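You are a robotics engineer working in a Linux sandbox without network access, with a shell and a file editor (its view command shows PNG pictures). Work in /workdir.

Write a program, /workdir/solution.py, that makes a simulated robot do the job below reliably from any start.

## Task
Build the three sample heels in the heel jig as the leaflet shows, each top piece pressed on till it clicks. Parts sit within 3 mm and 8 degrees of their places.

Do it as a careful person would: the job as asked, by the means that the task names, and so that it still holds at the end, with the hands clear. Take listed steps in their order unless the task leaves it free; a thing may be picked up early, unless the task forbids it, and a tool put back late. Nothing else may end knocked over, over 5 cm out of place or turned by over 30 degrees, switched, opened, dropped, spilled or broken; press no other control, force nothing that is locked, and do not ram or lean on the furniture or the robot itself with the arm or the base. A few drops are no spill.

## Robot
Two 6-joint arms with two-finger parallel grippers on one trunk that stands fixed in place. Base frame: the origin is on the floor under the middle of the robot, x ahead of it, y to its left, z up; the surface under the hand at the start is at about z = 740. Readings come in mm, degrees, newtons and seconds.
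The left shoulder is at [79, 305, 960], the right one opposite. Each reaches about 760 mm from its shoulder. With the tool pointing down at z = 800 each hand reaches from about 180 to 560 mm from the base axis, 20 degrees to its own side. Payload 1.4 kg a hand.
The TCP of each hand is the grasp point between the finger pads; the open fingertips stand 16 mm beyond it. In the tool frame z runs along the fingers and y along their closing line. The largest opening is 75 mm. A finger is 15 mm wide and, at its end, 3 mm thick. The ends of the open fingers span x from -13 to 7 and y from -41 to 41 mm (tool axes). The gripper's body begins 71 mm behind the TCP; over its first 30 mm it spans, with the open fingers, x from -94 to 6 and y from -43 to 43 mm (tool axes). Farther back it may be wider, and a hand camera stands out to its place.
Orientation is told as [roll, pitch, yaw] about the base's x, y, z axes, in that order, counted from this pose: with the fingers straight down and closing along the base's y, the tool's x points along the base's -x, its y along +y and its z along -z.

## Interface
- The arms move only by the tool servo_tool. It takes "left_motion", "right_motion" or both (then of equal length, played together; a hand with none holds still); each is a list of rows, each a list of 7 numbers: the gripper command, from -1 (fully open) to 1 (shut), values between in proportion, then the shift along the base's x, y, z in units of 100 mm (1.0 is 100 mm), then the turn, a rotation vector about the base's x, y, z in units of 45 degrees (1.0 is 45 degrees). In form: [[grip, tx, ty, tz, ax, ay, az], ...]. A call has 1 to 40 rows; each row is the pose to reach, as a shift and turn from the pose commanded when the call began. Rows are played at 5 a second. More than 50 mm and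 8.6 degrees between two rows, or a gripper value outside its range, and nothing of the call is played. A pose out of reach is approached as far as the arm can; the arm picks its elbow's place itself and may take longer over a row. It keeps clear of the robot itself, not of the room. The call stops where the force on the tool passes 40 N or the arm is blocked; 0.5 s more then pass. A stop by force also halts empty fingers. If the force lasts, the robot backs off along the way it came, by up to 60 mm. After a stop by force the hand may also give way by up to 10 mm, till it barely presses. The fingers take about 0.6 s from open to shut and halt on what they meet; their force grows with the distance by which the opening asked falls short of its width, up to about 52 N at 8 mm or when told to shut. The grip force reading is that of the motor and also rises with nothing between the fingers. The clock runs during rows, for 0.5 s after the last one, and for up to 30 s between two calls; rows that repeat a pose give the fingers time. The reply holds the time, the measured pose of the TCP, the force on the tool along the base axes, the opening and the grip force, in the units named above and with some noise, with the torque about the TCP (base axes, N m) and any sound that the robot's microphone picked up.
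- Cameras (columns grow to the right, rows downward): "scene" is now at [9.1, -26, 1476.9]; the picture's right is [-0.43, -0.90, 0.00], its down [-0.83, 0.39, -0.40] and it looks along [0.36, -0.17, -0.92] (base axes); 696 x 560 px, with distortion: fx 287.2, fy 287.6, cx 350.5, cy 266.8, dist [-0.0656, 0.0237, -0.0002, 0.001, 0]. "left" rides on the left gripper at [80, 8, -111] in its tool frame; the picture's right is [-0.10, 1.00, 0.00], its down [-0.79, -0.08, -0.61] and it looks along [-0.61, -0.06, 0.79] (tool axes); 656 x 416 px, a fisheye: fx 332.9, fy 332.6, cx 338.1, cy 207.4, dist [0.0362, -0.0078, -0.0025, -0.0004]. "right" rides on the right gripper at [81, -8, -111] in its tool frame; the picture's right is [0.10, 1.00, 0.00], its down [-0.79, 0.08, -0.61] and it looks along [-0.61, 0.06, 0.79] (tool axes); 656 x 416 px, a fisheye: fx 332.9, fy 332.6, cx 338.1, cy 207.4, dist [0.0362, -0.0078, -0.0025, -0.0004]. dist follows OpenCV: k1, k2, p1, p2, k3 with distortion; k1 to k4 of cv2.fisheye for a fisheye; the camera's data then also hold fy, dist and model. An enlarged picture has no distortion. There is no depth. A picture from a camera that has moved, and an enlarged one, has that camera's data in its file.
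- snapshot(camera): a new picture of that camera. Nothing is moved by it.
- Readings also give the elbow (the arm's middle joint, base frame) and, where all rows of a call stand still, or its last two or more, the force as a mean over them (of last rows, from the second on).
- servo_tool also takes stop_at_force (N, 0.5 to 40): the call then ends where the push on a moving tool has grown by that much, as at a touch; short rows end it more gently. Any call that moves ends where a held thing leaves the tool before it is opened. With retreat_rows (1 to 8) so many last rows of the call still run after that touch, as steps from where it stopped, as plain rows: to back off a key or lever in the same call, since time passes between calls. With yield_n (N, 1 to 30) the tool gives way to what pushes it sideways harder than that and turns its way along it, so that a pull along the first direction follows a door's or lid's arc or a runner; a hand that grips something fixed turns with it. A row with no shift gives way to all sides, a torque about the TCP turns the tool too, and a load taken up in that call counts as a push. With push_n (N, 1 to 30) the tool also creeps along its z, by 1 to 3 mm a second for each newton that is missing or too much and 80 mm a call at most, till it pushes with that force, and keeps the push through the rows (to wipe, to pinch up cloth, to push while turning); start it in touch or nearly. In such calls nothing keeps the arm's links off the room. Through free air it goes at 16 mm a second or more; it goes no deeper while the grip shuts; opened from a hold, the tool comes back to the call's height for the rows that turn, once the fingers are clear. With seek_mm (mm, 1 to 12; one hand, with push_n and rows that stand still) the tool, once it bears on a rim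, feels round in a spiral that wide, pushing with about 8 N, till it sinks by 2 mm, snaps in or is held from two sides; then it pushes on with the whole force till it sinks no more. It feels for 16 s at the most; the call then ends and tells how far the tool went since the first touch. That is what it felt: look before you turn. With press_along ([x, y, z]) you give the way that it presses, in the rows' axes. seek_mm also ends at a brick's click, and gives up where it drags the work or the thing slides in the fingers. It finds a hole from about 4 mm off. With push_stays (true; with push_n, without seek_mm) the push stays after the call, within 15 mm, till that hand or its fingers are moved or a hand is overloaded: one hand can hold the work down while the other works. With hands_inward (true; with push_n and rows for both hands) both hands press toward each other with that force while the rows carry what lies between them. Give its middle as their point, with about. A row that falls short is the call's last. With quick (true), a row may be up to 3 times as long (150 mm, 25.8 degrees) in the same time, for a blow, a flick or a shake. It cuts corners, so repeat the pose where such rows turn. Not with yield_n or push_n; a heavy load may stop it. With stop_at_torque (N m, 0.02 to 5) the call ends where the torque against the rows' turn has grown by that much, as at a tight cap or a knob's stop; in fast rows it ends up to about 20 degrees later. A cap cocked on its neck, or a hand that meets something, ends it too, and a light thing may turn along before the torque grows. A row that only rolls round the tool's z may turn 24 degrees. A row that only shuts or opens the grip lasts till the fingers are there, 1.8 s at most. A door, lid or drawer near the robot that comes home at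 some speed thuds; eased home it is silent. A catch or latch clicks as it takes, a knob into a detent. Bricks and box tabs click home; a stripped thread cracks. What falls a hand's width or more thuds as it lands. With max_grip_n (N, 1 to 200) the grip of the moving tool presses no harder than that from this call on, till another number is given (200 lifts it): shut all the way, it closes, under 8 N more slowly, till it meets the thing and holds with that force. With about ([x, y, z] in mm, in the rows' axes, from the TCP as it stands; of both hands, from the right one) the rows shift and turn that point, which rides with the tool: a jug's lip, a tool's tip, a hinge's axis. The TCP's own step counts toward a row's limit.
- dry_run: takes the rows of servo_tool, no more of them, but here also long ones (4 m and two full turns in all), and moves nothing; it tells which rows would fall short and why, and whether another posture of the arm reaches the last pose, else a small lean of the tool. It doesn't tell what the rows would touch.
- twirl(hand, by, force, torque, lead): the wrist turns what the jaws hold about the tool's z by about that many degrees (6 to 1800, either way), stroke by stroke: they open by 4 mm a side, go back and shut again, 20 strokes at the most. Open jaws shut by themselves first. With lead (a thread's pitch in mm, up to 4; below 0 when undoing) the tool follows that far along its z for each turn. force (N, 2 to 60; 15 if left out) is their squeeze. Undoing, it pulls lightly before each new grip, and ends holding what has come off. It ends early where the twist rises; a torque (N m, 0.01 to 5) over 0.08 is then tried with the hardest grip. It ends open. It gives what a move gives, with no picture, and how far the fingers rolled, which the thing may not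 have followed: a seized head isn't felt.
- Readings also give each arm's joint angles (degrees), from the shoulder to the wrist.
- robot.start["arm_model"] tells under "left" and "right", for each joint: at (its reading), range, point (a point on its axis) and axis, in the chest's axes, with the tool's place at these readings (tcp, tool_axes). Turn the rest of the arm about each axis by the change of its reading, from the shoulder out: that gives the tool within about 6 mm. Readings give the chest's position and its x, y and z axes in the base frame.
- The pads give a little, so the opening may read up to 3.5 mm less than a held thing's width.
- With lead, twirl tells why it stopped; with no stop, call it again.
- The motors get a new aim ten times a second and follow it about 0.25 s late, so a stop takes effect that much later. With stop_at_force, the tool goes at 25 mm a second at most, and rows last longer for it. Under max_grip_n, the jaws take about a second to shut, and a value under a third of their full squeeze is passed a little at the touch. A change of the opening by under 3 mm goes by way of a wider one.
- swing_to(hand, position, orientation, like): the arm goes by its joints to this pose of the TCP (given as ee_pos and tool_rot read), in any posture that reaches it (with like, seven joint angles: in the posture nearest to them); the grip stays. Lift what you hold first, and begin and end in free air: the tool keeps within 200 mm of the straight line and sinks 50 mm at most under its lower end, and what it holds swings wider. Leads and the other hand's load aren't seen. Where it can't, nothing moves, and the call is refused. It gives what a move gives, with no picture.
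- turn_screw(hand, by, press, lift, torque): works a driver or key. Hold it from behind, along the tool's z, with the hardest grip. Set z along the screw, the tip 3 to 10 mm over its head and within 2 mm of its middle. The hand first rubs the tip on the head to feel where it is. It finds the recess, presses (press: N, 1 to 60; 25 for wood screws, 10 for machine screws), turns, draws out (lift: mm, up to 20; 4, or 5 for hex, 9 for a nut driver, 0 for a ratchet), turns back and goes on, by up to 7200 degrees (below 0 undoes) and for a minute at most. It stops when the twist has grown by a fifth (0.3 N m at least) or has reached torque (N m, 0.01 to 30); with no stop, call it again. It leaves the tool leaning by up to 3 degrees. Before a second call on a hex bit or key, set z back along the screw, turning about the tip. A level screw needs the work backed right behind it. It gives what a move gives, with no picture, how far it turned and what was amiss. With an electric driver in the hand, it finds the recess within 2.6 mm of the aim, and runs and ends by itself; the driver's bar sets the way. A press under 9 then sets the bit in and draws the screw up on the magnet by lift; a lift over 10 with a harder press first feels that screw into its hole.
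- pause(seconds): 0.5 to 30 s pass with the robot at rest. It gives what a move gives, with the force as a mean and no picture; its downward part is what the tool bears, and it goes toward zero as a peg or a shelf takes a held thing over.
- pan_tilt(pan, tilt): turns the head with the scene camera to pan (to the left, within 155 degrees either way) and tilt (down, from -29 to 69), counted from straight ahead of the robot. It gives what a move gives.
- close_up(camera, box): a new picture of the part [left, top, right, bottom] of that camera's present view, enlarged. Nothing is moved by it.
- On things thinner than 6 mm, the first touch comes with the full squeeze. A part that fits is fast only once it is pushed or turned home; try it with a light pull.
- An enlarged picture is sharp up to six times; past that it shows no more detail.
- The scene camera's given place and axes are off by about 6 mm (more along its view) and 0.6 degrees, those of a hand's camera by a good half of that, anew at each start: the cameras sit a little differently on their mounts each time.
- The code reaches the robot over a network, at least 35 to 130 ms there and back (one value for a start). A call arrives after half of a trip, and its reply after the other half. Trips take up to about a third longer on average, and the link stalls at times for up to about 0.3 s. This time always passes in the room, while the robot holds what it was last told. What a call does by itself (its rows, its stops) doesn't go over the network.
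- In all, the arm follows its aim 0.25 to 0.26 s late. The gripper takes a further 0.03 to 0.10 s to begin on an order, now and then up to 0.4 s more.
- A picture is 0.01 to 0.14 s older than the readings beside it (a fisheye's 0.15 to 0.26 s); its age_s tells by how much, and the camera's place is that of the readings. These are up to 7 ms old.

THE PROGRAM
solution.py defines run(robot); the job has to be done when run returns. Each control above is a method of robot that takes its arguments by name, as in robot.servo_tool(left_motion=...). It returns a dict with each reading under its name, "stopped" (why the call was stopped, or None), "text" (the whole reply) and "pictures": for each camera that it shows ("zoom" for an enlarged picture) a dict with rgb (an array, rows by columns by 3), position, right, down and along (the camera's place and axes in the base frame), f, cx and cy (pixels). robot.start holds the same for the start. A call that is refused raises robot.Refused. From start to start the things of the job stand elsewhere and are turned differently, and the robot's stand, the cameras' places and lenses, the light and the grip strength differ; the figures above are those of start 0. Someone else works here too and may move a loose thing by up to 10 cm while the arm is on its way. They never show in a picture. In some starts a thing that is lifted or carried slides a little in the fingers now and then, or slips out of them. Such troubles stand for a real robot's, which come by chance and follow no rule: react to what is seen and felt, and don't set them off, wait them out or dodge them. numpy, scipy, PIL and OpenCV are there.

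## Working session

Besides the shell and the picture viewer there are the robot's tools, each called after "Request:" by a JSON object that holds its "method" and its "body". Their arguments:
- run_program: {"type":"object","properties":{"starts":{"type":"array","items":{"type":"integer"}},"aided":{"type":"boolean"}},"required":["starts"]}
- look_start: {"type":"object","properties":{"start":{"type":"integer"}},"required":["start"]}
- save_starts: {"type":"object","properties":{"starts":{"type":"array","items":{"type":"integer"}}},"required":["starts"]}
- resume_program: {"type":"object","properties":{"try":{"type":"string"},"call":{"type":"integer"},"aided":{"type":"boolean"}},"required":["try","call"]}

Start 0 reads:
t: 0.0
left_ee_pos: [307.9, 378.3, 954.8]
left_tool_rot: [0.6, 0.5, 0.3]
left_ft_force: [0.3, -0.3, 0.3]
left_wrist_torque: [0.02, 0.03, 0.0]
left_finger_gap: 75.0
left_grip_force: 0.0
left_joint angles: [-14.6, 7.2, 0.0, 102.7, 70.4, 90.7, -14.4]
left_elbow: [111.1, 313.1, 1222.0]
right_ee_pos: [295.8, -261.2, 1015.2]
right_tool_rot: [0.4, -0.3, 0.0]
right_ft_force: [-0.1, 1.1, 0.5]
right_wrist_torque: [0.0, 0.0, 0.01]
right_finger_gap: 75.0
right_grip_force: 0.1
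right_joint angles: [7.7, 2.3, 0.0, 94.2, 83.1, 89.6, 7.7]
right_elbow: [90.0, -296.0, 1224.0]
chest position: [-0.1, 0.0, 960.2]
chest axes: [[1.0, 0.0, 0.0], [0.0, 1.0, 0.0], [0.0, 0.0, 1.0]]
head pan, tilt: [-25.3, 66.6]
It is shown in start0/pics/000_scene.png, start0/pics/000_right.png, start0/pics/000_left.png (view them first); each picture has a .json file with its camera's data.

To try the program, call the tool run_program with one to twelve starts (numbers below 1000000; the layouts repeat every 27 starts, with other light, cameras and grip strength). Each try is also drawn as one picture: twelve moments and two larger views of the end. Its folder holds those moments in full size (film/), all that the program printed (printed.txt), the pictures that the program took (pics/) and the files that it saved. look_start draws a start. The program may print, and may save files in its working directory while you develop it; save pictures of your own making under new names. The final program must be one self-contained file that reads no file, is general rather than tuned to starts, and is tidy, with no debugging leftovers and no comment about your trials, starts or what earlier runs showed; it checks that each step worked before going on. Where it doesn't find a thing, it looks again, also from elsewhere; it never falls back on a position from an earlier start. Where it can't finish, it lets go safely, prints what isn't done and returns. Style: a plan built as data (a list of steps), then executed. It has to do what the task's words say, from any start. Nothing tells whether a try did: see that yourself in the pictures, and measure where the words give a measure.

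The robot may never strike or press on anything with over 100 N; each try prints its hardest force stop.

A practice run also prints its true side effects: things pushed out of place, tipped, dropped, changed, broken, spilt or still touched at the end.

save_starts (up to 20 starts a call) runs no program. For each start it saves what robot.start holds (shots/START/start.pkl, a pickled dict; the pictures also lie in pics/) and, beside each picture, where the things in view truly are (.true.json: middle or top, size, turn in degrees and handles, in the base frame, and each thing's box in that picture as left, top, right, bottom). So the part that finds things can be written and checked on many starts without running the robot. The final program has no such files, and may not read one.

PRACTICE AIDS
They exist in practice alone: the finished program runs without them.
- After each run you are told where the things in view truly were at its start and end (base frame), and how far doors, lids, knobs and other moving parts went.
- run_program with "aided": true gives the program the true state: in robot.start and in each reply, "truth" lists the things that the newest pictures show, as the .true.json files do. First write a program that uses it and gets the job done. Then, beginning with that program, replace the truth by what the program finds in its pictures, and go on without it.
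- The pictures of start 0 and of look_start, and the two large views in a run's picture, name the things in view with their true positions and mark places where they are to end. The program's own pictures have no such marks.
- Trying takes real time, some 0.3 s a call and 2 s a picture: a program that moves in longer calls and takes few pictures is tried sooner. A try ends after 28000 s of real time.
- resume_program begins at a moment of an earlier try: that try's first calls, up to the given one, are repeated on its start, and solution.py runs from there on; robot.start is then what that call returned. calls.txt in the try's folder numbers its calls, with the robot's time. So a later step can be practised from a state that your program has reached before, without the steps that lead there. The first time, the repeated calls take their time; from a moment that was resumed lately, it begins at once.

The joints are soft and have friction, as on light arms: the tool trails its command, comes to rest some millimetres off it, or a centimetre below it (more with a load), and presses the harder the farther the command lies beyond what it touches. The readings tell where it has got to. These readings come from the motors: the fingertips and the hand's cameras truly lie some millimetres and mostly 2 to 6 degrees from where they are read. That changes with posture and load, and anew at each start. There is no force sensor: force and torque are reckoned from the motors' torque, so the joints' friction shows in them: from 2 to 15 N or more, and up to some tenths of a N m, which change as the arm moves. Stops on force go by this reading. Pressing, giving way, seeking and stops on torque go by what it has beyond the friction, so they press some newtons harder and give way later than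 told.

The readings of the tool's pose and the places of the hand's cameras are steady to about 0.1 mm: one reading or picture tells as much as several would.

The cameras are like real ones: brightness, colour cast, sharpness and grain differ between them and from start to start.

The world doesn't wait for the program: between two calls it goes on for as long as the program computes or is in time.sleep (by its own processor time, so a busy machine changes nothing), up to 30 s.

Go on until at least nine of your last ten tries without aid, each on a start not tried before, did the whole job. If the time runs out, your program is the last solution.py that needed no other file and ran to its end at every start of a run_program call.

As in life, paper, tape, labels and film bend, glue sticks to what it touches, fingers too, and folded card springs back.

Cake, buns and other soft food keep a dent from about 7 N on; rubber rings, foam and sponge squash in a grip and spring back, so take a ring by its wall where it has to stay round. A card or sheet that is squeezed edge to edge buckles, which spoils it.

```bash
cd /workdir; ls -laR . | head -50; cat start0/pics/*.json; nproc; free -g; python3 -c "import cv2, scipy, numpy; print(cv2.__version__, scipy.__version__, numpy.__version__)"
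```

```text
.:
total 16
drwxr-xr-x  4 agent agent 4096 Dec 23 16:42 .
drwxr-xr-x 22 root  root  4096 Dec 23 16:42 ..
drwxr-xr-x  2 agent agent 4096 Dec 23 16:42 pics
drwxr-xr-x  3 agent agent 4096 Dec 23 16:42 start0

./pics:
total 8
drwxr-xr-x 2 agent agent 4096 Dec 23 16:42 .
drwxr-xr-x 4 agent agent 4096 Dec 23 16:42 ..

./start0:
total 12
drwxr-xr-x 3 agent agent 4096 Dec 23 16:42 .
drwxr-xr-x 4 agent agent 4096 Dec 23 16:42 ..
drwxr-xr-x 2 agent agent 4096 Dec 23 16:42 pics

./start0/pics:
total 1316
drwxr-xr-x 2 agent agent   4096 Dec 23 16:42 .
drwxr-xr-x 3 agent agent   4096 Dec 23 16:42 ..
-rw-r--r-- 1 agent agent    274 Jan  1  1970 000_left.json
-rw-r--r-- 1 agent agent 428741 Jan  1  1970 000_left.png
-rw-r--r-- 1 agent agent    273 Jan  1  1970 000_right.json
-rw-r--r-- 1 agent agent 381064 Jan  1  1970 000_right.png
-rw-r--r-- 1 agent agent    273 Jan  1  1970 000_scene.json
-rw-r--r-- 1 agent agent 510841 Jan  1  1970 000_scene.png
{"position": [228.5, 384.5, 1065.7], "right": [0.0946, 0.9954, 0.0091], "down": [0.7939, -0.0809, 0.6026], "along": [0.6006, -0.0498, -0.798], "f": 332.9, "cx": 338.1, "cy": 207.4, "fy": 332.6, "dist": [0.0362, -0.0078, -0.0025, -0.0004], "model": "fisheye", "age_s": 0.228}{"position": [215.6, -270.2, 1125.6], "right": [-0.096, 0.9954, 0.0069], "down": [0.7847, 0.0714, 0.6157], "along": [0.6124, 0.0646, -0.7879], "f": 332.9, "cx": 338.1, "cy": 207.4, "fy": 332.6, "dist": [0.0362, -0.0078, -0.0025, -0.0004], "model": "fisheye", "age_s": 0.21}{"position": [9.1, -26.0, 1476.9], "right": [-0.4268, -0.9044, 0.0], "down": [-0.8301, 0.3918, -0.3967], "along": [0.3588, -0.1693, -0.9179], "f": 287.2, "cx": 350.5, "cy": 266.8, "fy": 287.6, "dist": [-0.0656, 0.0237, -0.0002, 0.001, 0], "model": "radial", "age_s": 0.032}2
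               total        used        free      shared  buff/cache   available
Mem:               3           0           3           0           0           3
Swap:              0           0           0
4.12.0 1.16.1 2.3.5
```

View /workdir/start0/pics/000_scene.png

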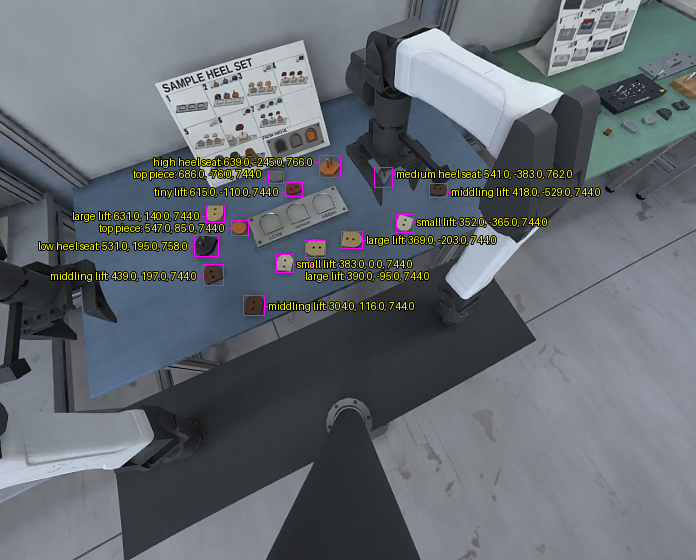

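View /workdir/start0/pics/000_right.png

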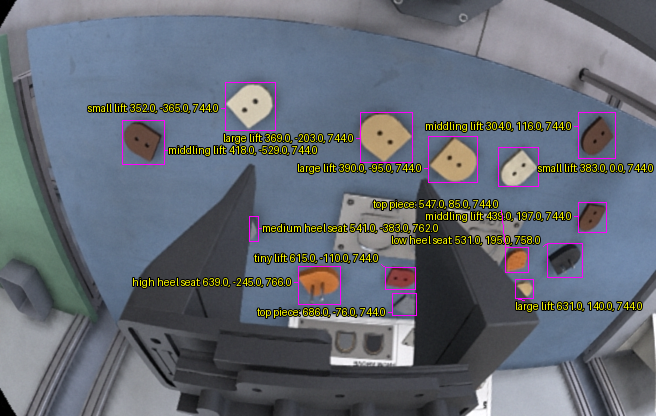

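View /workdir/start0/pics/000_left.png

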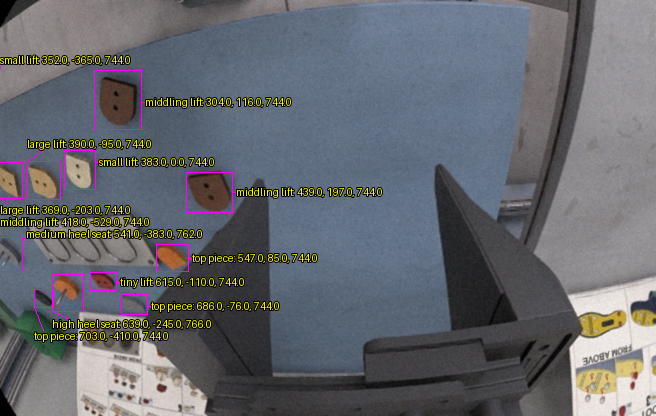

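Request:
{"method": "save_starts", "body": {"starts": [0,1,2,3,4,5,6,7,8,9,10,11,12,13,14,15,16,17,18,19]}}

```text
shots/0: start.pkl, pics/000_scene.true.json, pics/000_right.true.json, pics/000_left.true.json
shots/1: start.pkl, pics/000_scene.true.json, pics/000_right.true.json, pics/000_left.true.json
shots/2: start.pkl, pics/000_scene.true.json, pics/000_right.true.json, pics/000_left.true.json
shots/3: start.pkl, pics/000_scene.true.json, pics/000_right.true.json, pics/000_left.true.json
shots/4: start.pkl, pics/000_scene.true.json, pics/000_right.true.json, pics/000_left.true.json
shots/5: start.pkl, pics/000_scene.true.json, pics/000_right.true.json, pics/000_left.true.json
shots/6: start.pkl, pics/000_scene.true.json, pics/000_right.true.json, pics/000_left.true.json
shots/7: start.pkl, pics/000_scene.true.json, pics/000_right.true.json, pics/000_left.true.json
shots/8: start.pkl, pics/000_scene.true.json, pics/000_right.true.json, pics/000_left.true.json
shots/9: start.pkl, pics/000_scene.true.json, pics/000_right.true.json, pics/000_left.true.json
shots/10: start.pkl, pics/000_scene.true.json, pics/000_right.true.json, pics/000_left.true.json
shots/11: start.pkl, pics/000_scene.true.json, pics/000_right.true.json, pics/000_left.true.json
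shots/12: start.pkl, pics/000_scene.true.json, pics/000_right.true.json, pics/000_left.true.json
shots/13: start.pkl, pics/000_scene.true.json, pics/000_right.true.json, pics/000_left.true.json
shots/14: start.pkl, pics/000_scene.true.json, pics/000_right.true.json, pics/000_left.true.json
shots/15: start.pkl, pics/000_scene.true.json, pics/000_right.true.json, pics/000_left.true.json
shots/16: start.pkl, pics/000_scene.true.json, pics/000_right.true.json, pics/000_left.true.json
shots/17: start.pkl, pics/000_scene.true.json, pics/000_right.true.json, pics/000_left.true.json
shots/18: start.pkl, pics/000_scene.true.json, pics/000_right.true.json, pics/000_left.true.json
shots/19: start.pkl, pics/000_scene.true.json, pics/000_right.true.json, pics/000_left.true.json
```

```bash
cd /workdir; cat > solution.py <<'E'
import numpy as np, pickle
def run(robot):
    s=robot.start
    print({k:v for k,v in s.items() if k not in('pictures',)})
    print([m for m in dir(robot)])
    r=robot.close_up(camera="scene", box=[150,30,340,190])
    print(r['text'])
    print({k:{a:b for a,b in v.items() if a!='rgb'} for k,v in r['pictures'].items()})
    r=robot.close_up(camera="scene", box=[240,180,356,260])
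    r=robot.close_up(camera="scene", box=[170,70,286,160])
    r=robot.close_up(camera="scene", box=[220,40,336,160])
    r=robot.pan_tilt(pan=0,tilt=55)
    print(r['text'])
    r=robot.snapshot(camera="scene")
    print(r['text'])
E
```

```text
(no output)
```

Request:
{"method": "run_program", "body": {"starts": [0], "aided": true}}

```text
start 0: the program ran to its end; ended at 2 s after 6 calls; force stops 0; side effects: none; picture: runs/002_start0/film.png
truly, at the start (base frame, mm): low heel seat middle [531.0, 195.0, 758.0], turned 51.0 degrees; large lift middle [631.0, 140.0, 744.0], turned 71.0 degrees; middling lift middle [439.0, 197.0, 744.0], turned -88.0 degrees; medium heel seat middle [541.0, -383.0, 762.0], turned -55.0 degrees; large lift middle [369.0, -203.0, 744.0], turned 147.0 degrees; middling lift middle [304.0, 116.0, 744.0], turned -118.0 degrees; small lift middle [383.0, 0.0, 744.0], turned -119.0 degrees; high heel seat middle [639.0, -245.0, 766.0], turned 31.0 degrees; large lift middle [390.0, -95.0, 744.0], turned -26.0 degrees; middling lift middle [418.0, -529.0, 744.0], turned 153.0 degrees; small lift middle [352.0, -365.0, 744.0], turned 44.0 degrees; tiny lift middle [615.0, -110.0, 744.0], turned -4.0 degrees; top piece middle [703.0, -410.0, 744.0], turned -44.0 degrees; top piece middle [686.0, -76.0, 744.0], turned -23.0 degrees; top piece middle [547.0, 85.0, 744.0], turned 113.0 degrees
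truly, at the end (base frame, mm): low heel seat middle [531.0, 195.0, 758.0], turned 51.0 degrees; large lift middle [631.0, 140.0, 744.0], turned 71.0 degrees; middling lift middle [439.0, 197.0, 744.0], turned -88.0 degrees; medium heel seat middle [541.0, -383.0, 762.0], turned -55.0 degrees; large lift middle [369.0, -203.0, 744.0], turned 147.0 degrees; middling lift middle [304.0, 116.0, 744.0], turned -118.0 degrees; small lift middle [383.0, 0.0, 744.0], turned -119.0 degrees; high heel seat middle [639.0, -245.0, 766.0], turned 31.0 degrees; large lift middle [390.0, -95.0, 744.0], turned -26.0 degrees; middling lift middle [418.0, -529.0, 744.0], turned 153.0 degrees; small lift middle [352.0, -365.0, 744.0], turned 44.0 degrees; tiny lift middle [615.0, -110.0, 744.0], turned -4.0 degrees; top piece middle [703.0, -410.0, 744.0], turned -44.0 degrees; top piece middle [686.0, -76.0, 744.0], turned -23.0 degrees; top piece middle [547.0, 85.0, 744.0], turned 113.0 degrees
 [[0.0, 0.0, -1.0], [-0.2526, 0.9676, 0.0], [0.0, 0.0, 0.0], [-0.2526, 0.9676, 0.0], [-0.2526, 0.9676, 0.0], [0.9675, 0.2526, -0.0065], [0.0095, -0.0105, 0.9999]], 'slides': [False, False, False, False, False, False, False], 'tcp': [308.0, 378.2, -5.2], 'tool_axes': [[-0.9999, -0.0048, 0.0094], [-0.0047, 0.9999, 0.0106], [-0.0095, 0.0105, -0.9999]]}, 'right': {'at': [7.71, 2.31, 0.0, 94.2, 83.1, 89.62, 7.69], 'range': [[-148.0, 173.0], [-88.0, 118.0], [0.0, 0.0], [2.0, 175.0], [-88.0, 88.0], [2.0, 178.0], [-118.0, 118.0]], 'point': [[60.0, -300.0, -40.9], [79.8, -297.3, 0.0], [79.8, -297.3, 0.0], [90.4, -295.9, 263.8], [338.3, -262.3, 295.6], [378.0, -257.0, 221.9], [339.0, -262.0, 186.3]], 'axis': [[0.0, 0.0, 1.0], [-0.1341, 0.991, 0.0], [0.0, 0.0, 0.0], [-0.1341, 0.991, 0.0], [-0.1341, 0.991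, 0.0], [-0.9909, -0.1341, -0.0067], [0.0057, 0.0074, -1.0]], 'slides': [False, False, False, False, False, False, False], 'tcp': [295.8, -261.1, 55.1], 'tool_axes': [[-1.0, -0.0003, -0.0057], [-0.0004, 1.0, 0.0074], [0.0057, 0.0074, -1.0]]}}}
['Refused', '__class__', '__delattr__', '__dict__', '__dir__', '__doc__', '__eq__', '__firstlineno__', '__format__', '__ge__', '__getattr__', '__getattribute__', '__getstate__', '__gt__', '__hash__', '__init__', '__init_subclass__', '__le__', '__lt__', '__module__', '__ne__', '__new__', '__reduce__', '__reduce_ex__', '__repr__', '__setattr__', '__sizeof__', '__static_attributes__', '__str__', '__subclasshook__', '__weakref__', '_answer', '_n', 'start']
3.29 times; it has an f, cx and cy of its own
{'zoom': {'position': array([   9.1,  -26. , 1476.9]), 'right': array([-0.4268, -0.9044,  0.    ]), 'down': array([-0.8301,  0.3918, -0.3967]), 'along': array([ 0.3588, -0.1693, -0.9179]), 'f': 944.8, 'cx': 711.7, 'cy': 815.1, 'age_s': 0.052}}
t: 2.0
left_ee_pos: [308.0, 378.2, 954.8]
left_tool_rot: [0.6, 0.5, 0.3]
left_ft_force: [-0.1, -0.1, 0.2]
left_wrist_torque: [0.02, 0.02, -0.01]
left_finger_gap: 75.0
left_grip_force: 0.0
left_joint angles: [-14.6, 7.2, 0.0, 102.7, 70.4, 90.7, -14.4]
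left_elbow: [111.1, 313.1, 1222.0]
right_ee_pos: [295.8, -261.3, 1015.2]
right_tool_rot: [0.4, -0.3, 0.0]
right_ft_force: [0.6, 0.1, -0.5]
right_wrist_torque: [-0.01, -0.03, -0.01]
right_finger_gap: 75.0
right_grip_force: 0.0
right_joint angles: [7.7, 2.3, 0.0, 94.2, 83.1, 89.6, 7.7]
right_elbow: [90.0, -296.0, 1224.0]
chest position: [-0.1, 0.0, 960.2]
chest axes: [[1.0, 0.0, 0.0], [0.0, 1.0, 0.0], [0.0, 0.0, 1.0]]
head pan, tilt: [0.0, 54.9]
taken
```

```bash
cd /workdir; ls -R runs/002_start0 | head -60; cat runs/002_start0/printed.txt | cut -c1-6000 | head -5; cat shots/0/pics/000_scene.true.json
```

```text
runs/002_start0:
calls.txt
film
film.png
pics
printed.txt
solution.py

runs/002_start0/film:
00_0s.png
01_0s.png
02_0s.png
03_2s.png
04_2s.png
05_2s.png
06_2s.png
07_2s.png
08_2s.png
09_2s.png
10_2s.png
11_2s.png

runs/002_start0/pics:
000_left.json
000_left.png
000_right.json
000_right.png
000_scene.json
000_scene.png
001_zoom.json
001_zoom.png
002_zoom.json
002_zoom.png
003_zoom.json
003_zoom.png
004_zoom.json
004_zoom.png
006_scene.json
006_scene.png
{'stopped': None, 'text': 't: 0.0\nleft_ee_pos: [307.9, 378.3, 954.8]\nleft_tool_rot: [0.6, 0.5, 0.3]\nleft_ft_force: [0.3, -0.3, 0.3]\nleft_wrist_torque: [0.02, 0.03, 0.0]\nleft_finger_gap: 75.0\nleft_grip_force: 0.0\nleft_joint angles: [-14.6, 7.2, 0.0, 102.7, 70.4, 90.7, -14.4]\nleft_elbow: [111.1, 313.1, 1222.0]\nright_ee_pos: [295.8, -261.2, 1015.2]\nright_tool_rot: [0.4, -0.3, 0.0]\nright_ft_force: [-0.1, 1.1, 0.5]\nright_wrist_torque: [0.0, 0.0, 0.01]\nright_finger_gap: 75.0\nright_grip_force: 0.1\nright_joint angles: [7.7, 2.3, 0.0, 94.2, 83.1, 89.6, 7.7]\nright_elbow: [90.0, -296.0, 1224.0]\nchest position: [-0.1, 0.0, 960.2]\nchest axes: [[1.0, 0.0, 0.0], [0.0, 1.0, 0.0], [0.0, 0.0, 1.0]]\nhead pan, tilt: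 [-25.3, 66.6]', 't': 0.0, 'left_ee_pos': [307.9, 378.3, 954.8], 'left_tool_rot': [0.6, 0.5, 0.3], 'left_ft_force': [0.3, -0.3, 0.3], 'left_wrist_torque': [0.02, 0.03, 0.0], 'left_finger_gap': 75.0, 'left_grip_force': 0.0, 'left_joint angles': [-14.6, 7.2, 0.0, 102.7, 70.4, 90.7, -14.4], 'left_elbow': [111.1, 313.1, 1222.0], 'right_ee_pos': [295.8, -261.2, 1015.2], 'right_tool_rot': [0.4, -0.3, 0.0], 'right_ft_force': [-0.1, 1.1, 0.5], 'right_wrist_torque': [0.0, 0.0, 0.01], 'right_finger_gap': 75.0, 'right_grip_force': 0.1, 'right_joint angles': [7.7, 2.3, 0.0, 94.2, 83.1, 89.6, 7.7], 'right_elbow': [90.0, -296.0, 1224.0], 'chest position': [-0.1, 0.0, 960.2], 'chest axes': [[1.0, 0.0, 0.0], [0.0, 1.0, 0.0], [0.0, 0.0, 1.0]], 'head pan, tilt': [-25.3, 66.6], 'truth': [{'name': 'low heel seat', 'centre': [531.0, 195.0, 758.0], 'size': [56.0, 60.0, 36.0], 'yaw': 51.0, 'tilt': 0, 'foot_top_z': [740.0, 776.0]}, {'name': 'large lift', 'centre': [631.0, 140.0, 744.0], 'size': [52.0, 57.0, 8.0], 'yaw': 71.0, 'tilt': 0, 'foot_top_z': [740.0, 748.0]}, {'name': 'middling lift', 'centre': [439.0, 197.0, 744.0], 'size': [49.0, 54.0, 8.0], 'yaw': -88.0, 'tilt': 0, 'foot_top_z': [740.0, 748.0]}, {'name': 'medium heel seat', 'centre': [541.0, -383.0, 762.0], 'size': [56.0, 60.0, 44.0], 'yaw': -55.0, 'tilt': 0, 'foot_top_z': [740.0, 784.0]}, {'name': 'large lift', 'centre': [369.0, -203.0, 744.0], 'size': [52.0, 57.0, 8.0], 'yaw': 147.0, 'tilt': 0, 'foot_top_z': [740.0, 748.0]}, {'name': 'middling lift', 'centre': [304.0, 116.0, 744.0], 'size': [49.0, 54.0, 8.0], 'yaw': -118.0, 'tilt': 0, 'foot_top_z': [740.0, 748.0]}, {'name': 'small lift', 'centre': [383.0, 0.0, 744.0], 'size': [45.0, 51.0, 8.0], 'yaw': -119.0, 'tilt': 0, 'foot_top_z': [740.0, 748.0]}, {'name': 'high heel seat', 'centre':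 [639.0, -245.0, 766.0], 'size': [56.0, 60.0, 52.0], 'yaw': 31.0, 'tilt': 0, 'foot_top_z': [740.0, 792.0]}, {'name': 'large lift', 'centre': [390.0, -95.0, 744.0], 'size': [52.0, 57.0, 8.0], 'yaw': -26.0, 'tilt': 0, 'foot_top_z': [740.0, 748.0]}, {'name': 'middling lift', 'centre': [418.0, -529.0, 744.0], 'size': [49.0, 54.0, 8.0], 'yaw': 153.0, 'tilt': 0, 'foot_top_z': [740.0, 748.0]}, {'name': 'small lift', 'centre': [352.0, -365.0, 744.0], 'size': [45.0, 51.0, 8.0], 'yaw': 44.0, 'tilt': 0, 'foot_top_z': [740.0, 748.0]}, {'name': 'tiny lift', 'centre': [615.0, -110.0, 744.0], 'size': [42.0, 48.0, 8.0], 'yaw': -4.0, 'tilt': 0, 'foot_top_z': [740.0, 748.0]}, {'name': 'top piece', 'centre': [703.0, -410.0, 744.0], 'size': [45.0, 51.0, 9.0], 'yaw': -44.0, 'tilt': 0, 'foot_top_z': [740.0, 749.0]}, {'name': 'top piece', 'centre': [686.0, -76.0, 744.0], 'size': [42.0, 48.0, 9.0], 'yaw': -23.0, 'tilt': 0, 'foot_top_z': [740.0, 749.0]}, {'name': 'top piece', 'centre': [547.0, 85.0, 744.0], 'size': [38.0, 44.0, 9.0], 'yaw': 113.0, 'tilt': 0, 'foot_top_z': [740.0, 749.0]}], 'arm_model': {'left': {'at': [-14.63, 7.22, 0.0, 102.75, 70.41, 90.72, -14.36], 'range': [[-148.0, 173.0], [-88.0, 118.0], [0.0, 0.0], [2.0, 175.0], [-88.0, 88.0], [2.0, 178.0], [-118.0, 118.0]], 'point': [[60.0, 300.0, -40.9], [79.4, 305.0, 0.0], [79.4, 305.0, 0.0], [111.5, 313.4, 261.9], [354.1, 376.8, 234.6], [391.8, 386.6, 160.4], [353.3, 377.0, 125.3]], 'axis': [[0.0, 0.0, -1.0], [-0.2526, 0.9676, 0.0], [0.0, 0.0, 0.0], [-0.2526, 0.9676, 0.0], [-0.2526, 0.9676, 0.0], [0.9675, 0.2526, -0.0065], [0.0095, -0.0105, 0.9999]], 'slides': [False, False, False, False, False, False, False], 'tcp': [308.0, 378.2, -5.2], 'tool_axes': [[-0.9999, -0.0048, 0.0094], [-0.0047, 0.9999, 0.0106], [-0.0095, 0.0105, -0.9999]]},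 'right': {'at': [7.71, 2.31, 0.0, 94.2, 83.1, 89.62, 7.69], 'range': [[-148.0, 173.0], [-88.0, 118.0], [0.0, 0.0], [2.0, 175.0], [-88.0, 88.0], [2.0, 178.0], [-118.0, 118.0]], 'point': [[60.0, -300.0, -40.9], [79.8, -297.3, 0.0], [79.8, -297.3, 0.0], [90.4, -295.9, 263.8], [338.3, -262.3, 295.6], [378.0, -257.0, 221.9], [339.0, -262.0, 186.3]], 'axis': [[0.0, 0.0, 1.0], [-0.1341, 0.991, 0.0], [0.0, 0.0, 0.0], [-0.1341, 0.991, 0.0], [-0.1341, 0.991, 0.0], [-0.9909, -0.1341, -0.0067], [0.0057, 0.0074, -1.0]], 'slides': [False, False, False, False, False, False, False], 'tcp': [295.8, -261.1, 55.1], 'tool_axes': [[-1.0, -0.0003, -0.0057], [-0.0004, 1.0, 0.0074], [0.0057, 0.0074, -1.0]]}}}
['Refused', '__class__', '__delattr__', '__dict__', '__dir__', '__doc__', '__eq__', '__firstlineno__', '__format__', '__ge__', '__getattr__', '__getattribute__', '__getstate__', '__gt__', '__hash__', '__init__', '__init_subclass__', '__le__', '__lt__', '__module__', '__ne__', '__new__', '__reduce__', '__reduce_ex__', '__repr__', '__setattr__', '__sizeof__', '__static_attributes__', '__str__', '__subclasshook__', '__weakref__', '_answer', '_n', 'start']
3.29 times; it has an f, cx and cy of its own
{'zoom': {'position': array([   9.1,  -26. , 1476.9]), 'right': array([-0.4268, -0.9044,  0.    ]), 'down': array([-0.8301,  0.3918, -0.3967]), 'along': array([ 0.3588, -0.1693, -0.9179]), 'f': 944.8, 'cx': 711.7, 'cy': 815.1, 'age_s': 0.052}}
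t: 2.0
{"time_s": 0.0, "things": [{"name": "low heel seat", "centre": [531.0, 195.0, 758.0], "size": [56.0, 60.0, 36.0], "yaw": 51.0, "tilt": 0, "foot_top_z": [740.0, 776.0], "box": [194, 235, 218, 256]}, {"name": "large lift", "centre": [631.0, 140.0, 744.0], "size": [52.0, 57.0, 8.0], "yaw": 71.0, "tilt": 0, "foot_top_z": [740.0, 748.0], "box": [206, 205, 224, 222]}, {"name": "middling lift", "centre": [439.0, 197.0, 744.0], "size": [49.0, 54.0, 8.0], "yaw": -88.0, "tilt": 0, "foot_top_z": [740.0, 748.0], "box": [203, 264, 223, 285]}, {"name": "medium heel seat", "centre": [541.0, -383.0, 762.0], "size": [56.0, 60.0, 44.0], "yaw": -55.0, "tilt": 0, "foot_top_z": [740.0, 784.0], "box": [374, 167, 392, 187]}, {"name": "large lift", "centre": [369.0, -203.0, 744.0], "size": [52.0, 57.0, 8.0], "yaw": 147.0, "tilt": 0, "foot_top_z": [740.0, 748.0], "box": [341, 231, 362, 248]}, {"name": "middling lift", "centre": [304.0, 116.0, 744.0], "size": [49.0, 54.0, 8.0], "yaw": -118.0, "tilt": 0, "foot_top_z": [740.0, 748.0], "box": [243, 295, 264, 315]}, {"name": "small lift", "centre": [383.0, 0.0, 744.0], "size": [45.0, 51.0, 8.0], "yaw": -119.0, "tilt": 0, "foot_top_z": [740.0, 748.0], "box": [276, 254, 293, 272]}, {"name": "high heel seat", "centre": [639.0, -245.0, 766.0], "size": [56.0, 60.0, 52.0], "yaw": 31.0, "tilt": 0, "foot_top_z": [740.0, 792.0], "box": [319, 155, 340, 177]}, {"name": "large lift", "centre": [390.0, -95.0, 744.0], "size": [52.0, 57.0, 8.0], "yaw": -26.0, "tilt": 0, "foot_top_z": [740.0, 748.0], "box": [305, 240, 325, 257]}, {"name": "middling lift", "centre": [418.0, -529.0, 744.0], "size": [49.0, 54.0, 8.0], "yaw": 153.0, "tilt": 0, "foot_top_z": [740.0, 748.0], "box": [429, 183, 447, 197]}, {"name": "small lift", "centre": [352.0, -365.0, 744.0], "size":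 [45.0, 51.0, 8.0], "yaw": 44.0, "tilt": 0, "foot_top_z": [740.0, 748.0], "box": [396, 214, 413, 232]}, {"name": "tiny lift", "centre": [615.0, -110.0, 744.0], "size": [42.0, 48.0, 8.0], "yaw": -4.0, "tilt": 0, "foot_top_z": [740.0, 748.0], "box": [285, 182, 302, 196]}, {"name": "top piece", "centre": [703.0, -410.0, 744.0], "size": [45.0, 51.0, 9.0], "yaw": -44.0, "tilt": 0, "foot_top_z": [740.0, 749.0]}, {"name": "top piece", "centre": [686.0, -76.0, 744.0], "size": [42.0, 48.0, 9.0], "yaw": -23.0, "tilt": 0, "foot_top_z": [740.0, 749.0], "box": [268, 171, 283, 183]}, {"name": "top piece", "centre": [547.0, 85.0, 744.0], "size": [38.0, 44.0, 9.0], "yaw": 113.0, "tilt": 0, "foot_top_z": [740.0, 749.0], "box": [231, 220, 248, 235]}]}
```

View /workdir/runs/002_start0/pics/001_zoom.png

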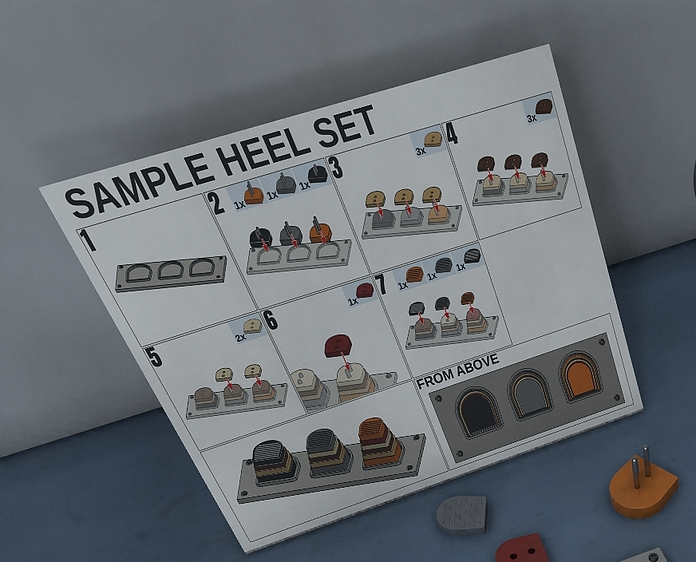

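View /workdir/runs/002_start0/pics/002_zoom.png

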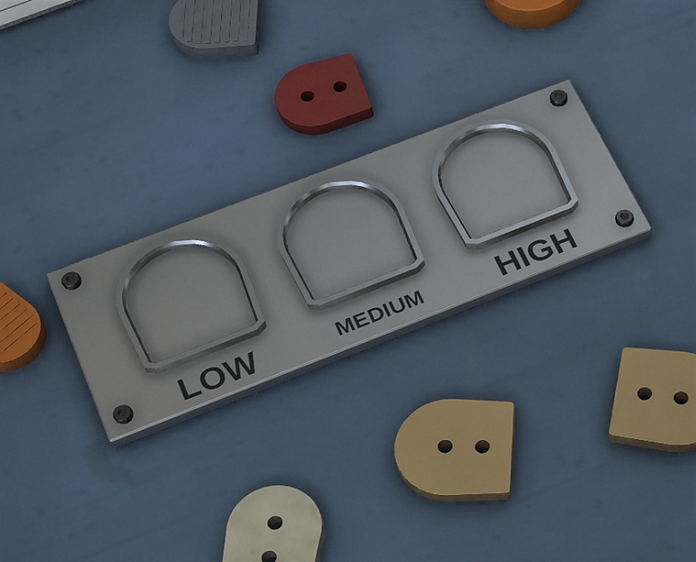

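View /workdir/runs/002_start0/pics/003_zoom.png

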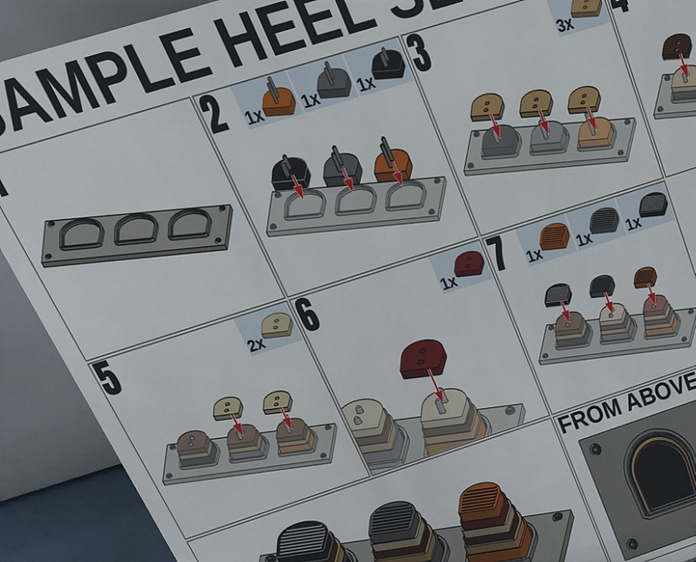

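View /workdir/runs/002_start0/pics/004_zoom.png

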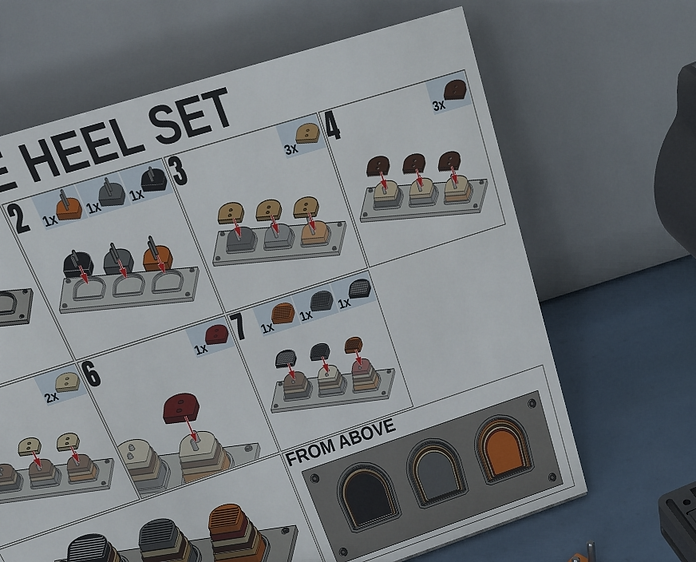

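View /workdir/runs/002_start0/film.png

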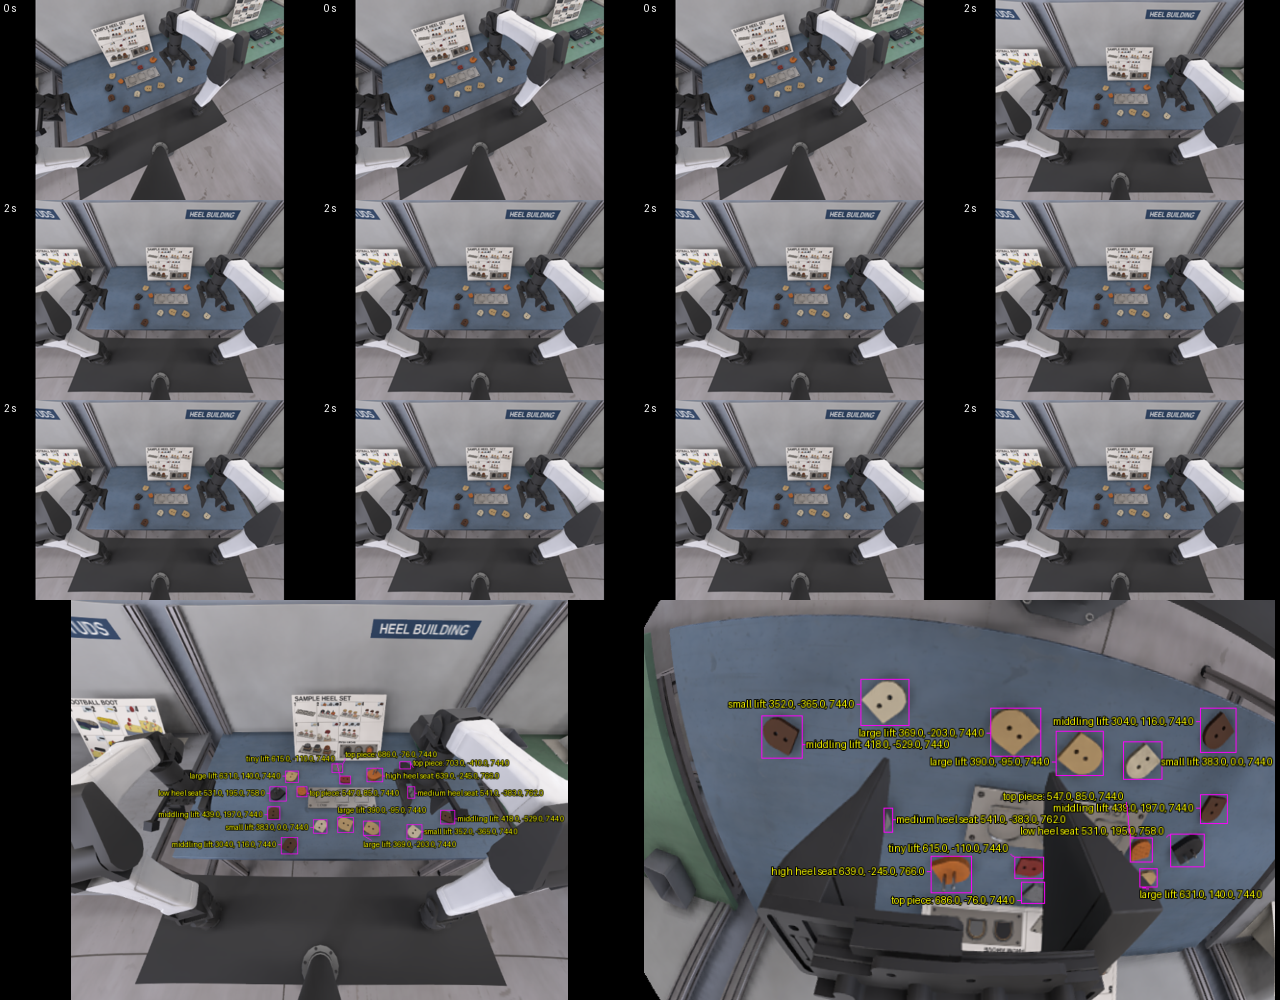

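```bash
cd /workdir; cat > /tmp/m.py <<'E'
import pickle, json, numpy as np, cv2
ims=[]
for s in range(20):
    d=pickle.load(open(f'shots/{s}/start.pkl','rb'))
    ims.append(d['pictures']['scene']['rgb'][:,:,::-1].copy())
    cv2.putText(ims[-1],str(s),(10,540),0,1.2,(0,0,255),2)
    p=d['pictures']['scene']
    print(s,d['left_ee_pos'],d['right_ee_pos'],d['head pan, tilt'],d['chest position'],p['position'],p['f'],p['rgb'].shape, d['pictures']['left']['f'])
for k in range(0,20,6):
    g=ims[k:k+6]
    while len(g)<6:g.append(g[0]*0)
    cv2.imwrite(f'/tmp/m{k}.png',np.vstack([np.hstack(g[:3]),np.hstack(g[3:])]))
import matplotlib
E
python3 /tmp/m.py; python3 -c "import matplotlib; print(matplotlib.__version__)"; pip list 2>/dev/null
```

```text
0 [307.9, 378.3, 954.8] [295.8, -261.2, 1015.2] [-25.3, 66.6] [-0.1, 0.0, 960.2] [   9.1  -26.  1476.9] 287.2 (560, 696, 3) 332.9
1 [323.0, 228.6, 956.5] [314.2, -110.2, 957.1] [16.4, 54.8] [-0.0, 0.1, 959.9] [  26.6   21.4 1491.1] 296.9 (560, 696, 3) 332.9
2 [293.7, 412.6, 954.7] [312.0, -241.7, 1022.3] [-5.1, 58.7] [-0.0, -0.0, 960.1] [  24.9   -6.4 1486.1] 331.5 (560, 696, 3) 332.9
3 [315.4, 347.3, 952.5] [249.3, -367.2, 956.2] [-12.2, 63.5] [-0.1, 0.0, 959.8] [  17.7  -13.8 1480.4] 359.9 (560, 696, 3) 332.9
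4 [293.3, 413.6, 983.4] [272.2, -576.6, 958.5] [1.2, 60.0] [0.0, -0.1, 960.1] [  23.6    1.5 1484.5] 358.3 (560, 696, 3) 332.9
5 [261.1, 79.5, 1007.8] [316.6, -533.3, 956.9] [-0.8, 61.6] [-0.0, 0.0, 960.0] [ 2.1700e+01 -1.0000e+00  1.4826e+03] 315.2 (560, 696, 3) 332.9
6 [265.0, 66.6, 1003.8] [281.9, -178.1, 1009.2] [-6.7, 62.0] [-0.2, 0.1, 960.0] [  20.6   -7.8 1482.1] 333.0 (560, 696, 3) 332.9
7 [314.1, 354.8, 952.8] [299.4, -294.2, 983.5] [-14.4, 58.9] [0.1, 0.0, 960.0] [  22.7  -17.5 1485.8] 384.0 (560, 696, 3) 332.9
8 [282.6, 177.0, 996.0] [259.6, -80.6, 1000.0] [1.3, 61.6] [0.0, -0.0, 960.0] [  21.6    1.5 1482.6] 378.6 (560, 696, 3) 332.9
9 [294.2, 411.5, 954.6] [315.9, -230.9, 982.1] [-5.9, 61.8] [-0.0, 0.1, 959.9] [  20.9   -6.9 1482.3] 396.7 (560, 696, 3) 332.9
10 [280.0, 434.8, 1003.0] [276.0, -187.6, 1017.1] [-0.9, 61.5] [0.1, 0.2, 960.0] [ 2.1800e+01 -1.0000e+00  1.4827e+03] 294.0 (560, 696, 3) 332.9
11 [306.3, 382.9, 955.5] [308.1, -245.6, 1030.1] [-14.8, 61.7] [0.1, -0.1, 959.9] [  19.2  -17.2 1482.4] 368.4 (560, 696, 3) 332.9
12 [322.7, 91.6, 957.4] [295.2, -154.5, 1020.3] [-4.7, 63.0] [0.2, 0.1, 960.1] [  19.5   -5.4 1480.9] 349.4 (560, 696, 3) 332.9
13 [306.0, 388.7, 954.5] [291.3, -265.2, 1019.8] [-8.4, 55.7] [-0.1, -0.0, 959.9] [  27.9  -10.9 1490. ] 382.8 (560, 696, 3) 332.9
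14 [276.0, 444.8, 953.2] [305.0, -135.5, 957.3] [4.7, 60.3] [-0.2, 0.0, 959.9] [  22.9    5.7 1484.1] 339.3 (560, 696, 3) 332.9
15 [277.0, 443.0, 955.8] [298.4, -148.8, 991.2] [7.6, 68.8] [-0.0, -0.0, 959.9] [  11.5    7.7 1474.8] 393.1 (560, 696, 3) 332.9
16 [294.8, 406.6, 955.5] [325.8, -222.1, 979.6] [-6.3, 55.3] [0.1, 0.1, 959.9] [  28.7   -8.3 1490.4] 392.2 (560, 696, 3) 332.9
17 [281.6, 434.3, 995.4] [379.2, -197.5, 957.6] [5.7, 58.9] [-0.2, 0.2, 960.0] [  24.7    7.  1485.8] 371.8 (560, 696, 3) 332.9
18 [288.8, 421.5, 954.9] [305.3, -249.8, 1023.7] [0.6, 57.1] [-0.1, -0.0, 960.1] [2.700e+01 8.000e-01 1.488e+03] 355.8 (560, 696, 3) 332.9
19 [269.9, 458.2, 980.1] [346.9, -186.3, 956.7] [16.9, 68.8] [-0.0, 0.1, 960.0] [   9.5   16.9 1474.7] 351.1 (560, 696, 3) 332.9Traceback (most recent call last):
  File "/tmp/m.py", line 13, in <module>
    import matplotlib
ModuleNotFoundError: No module named 'matplotlib'
Traceback (most recent call last):
  File "<string>", line 1, in <module>
    import matplotlib; print(matplotlib.__version__)
    ^^^^^^^^^^^^^^^^^
ModuleNotFoundError: No module named 'matplotlib'
```

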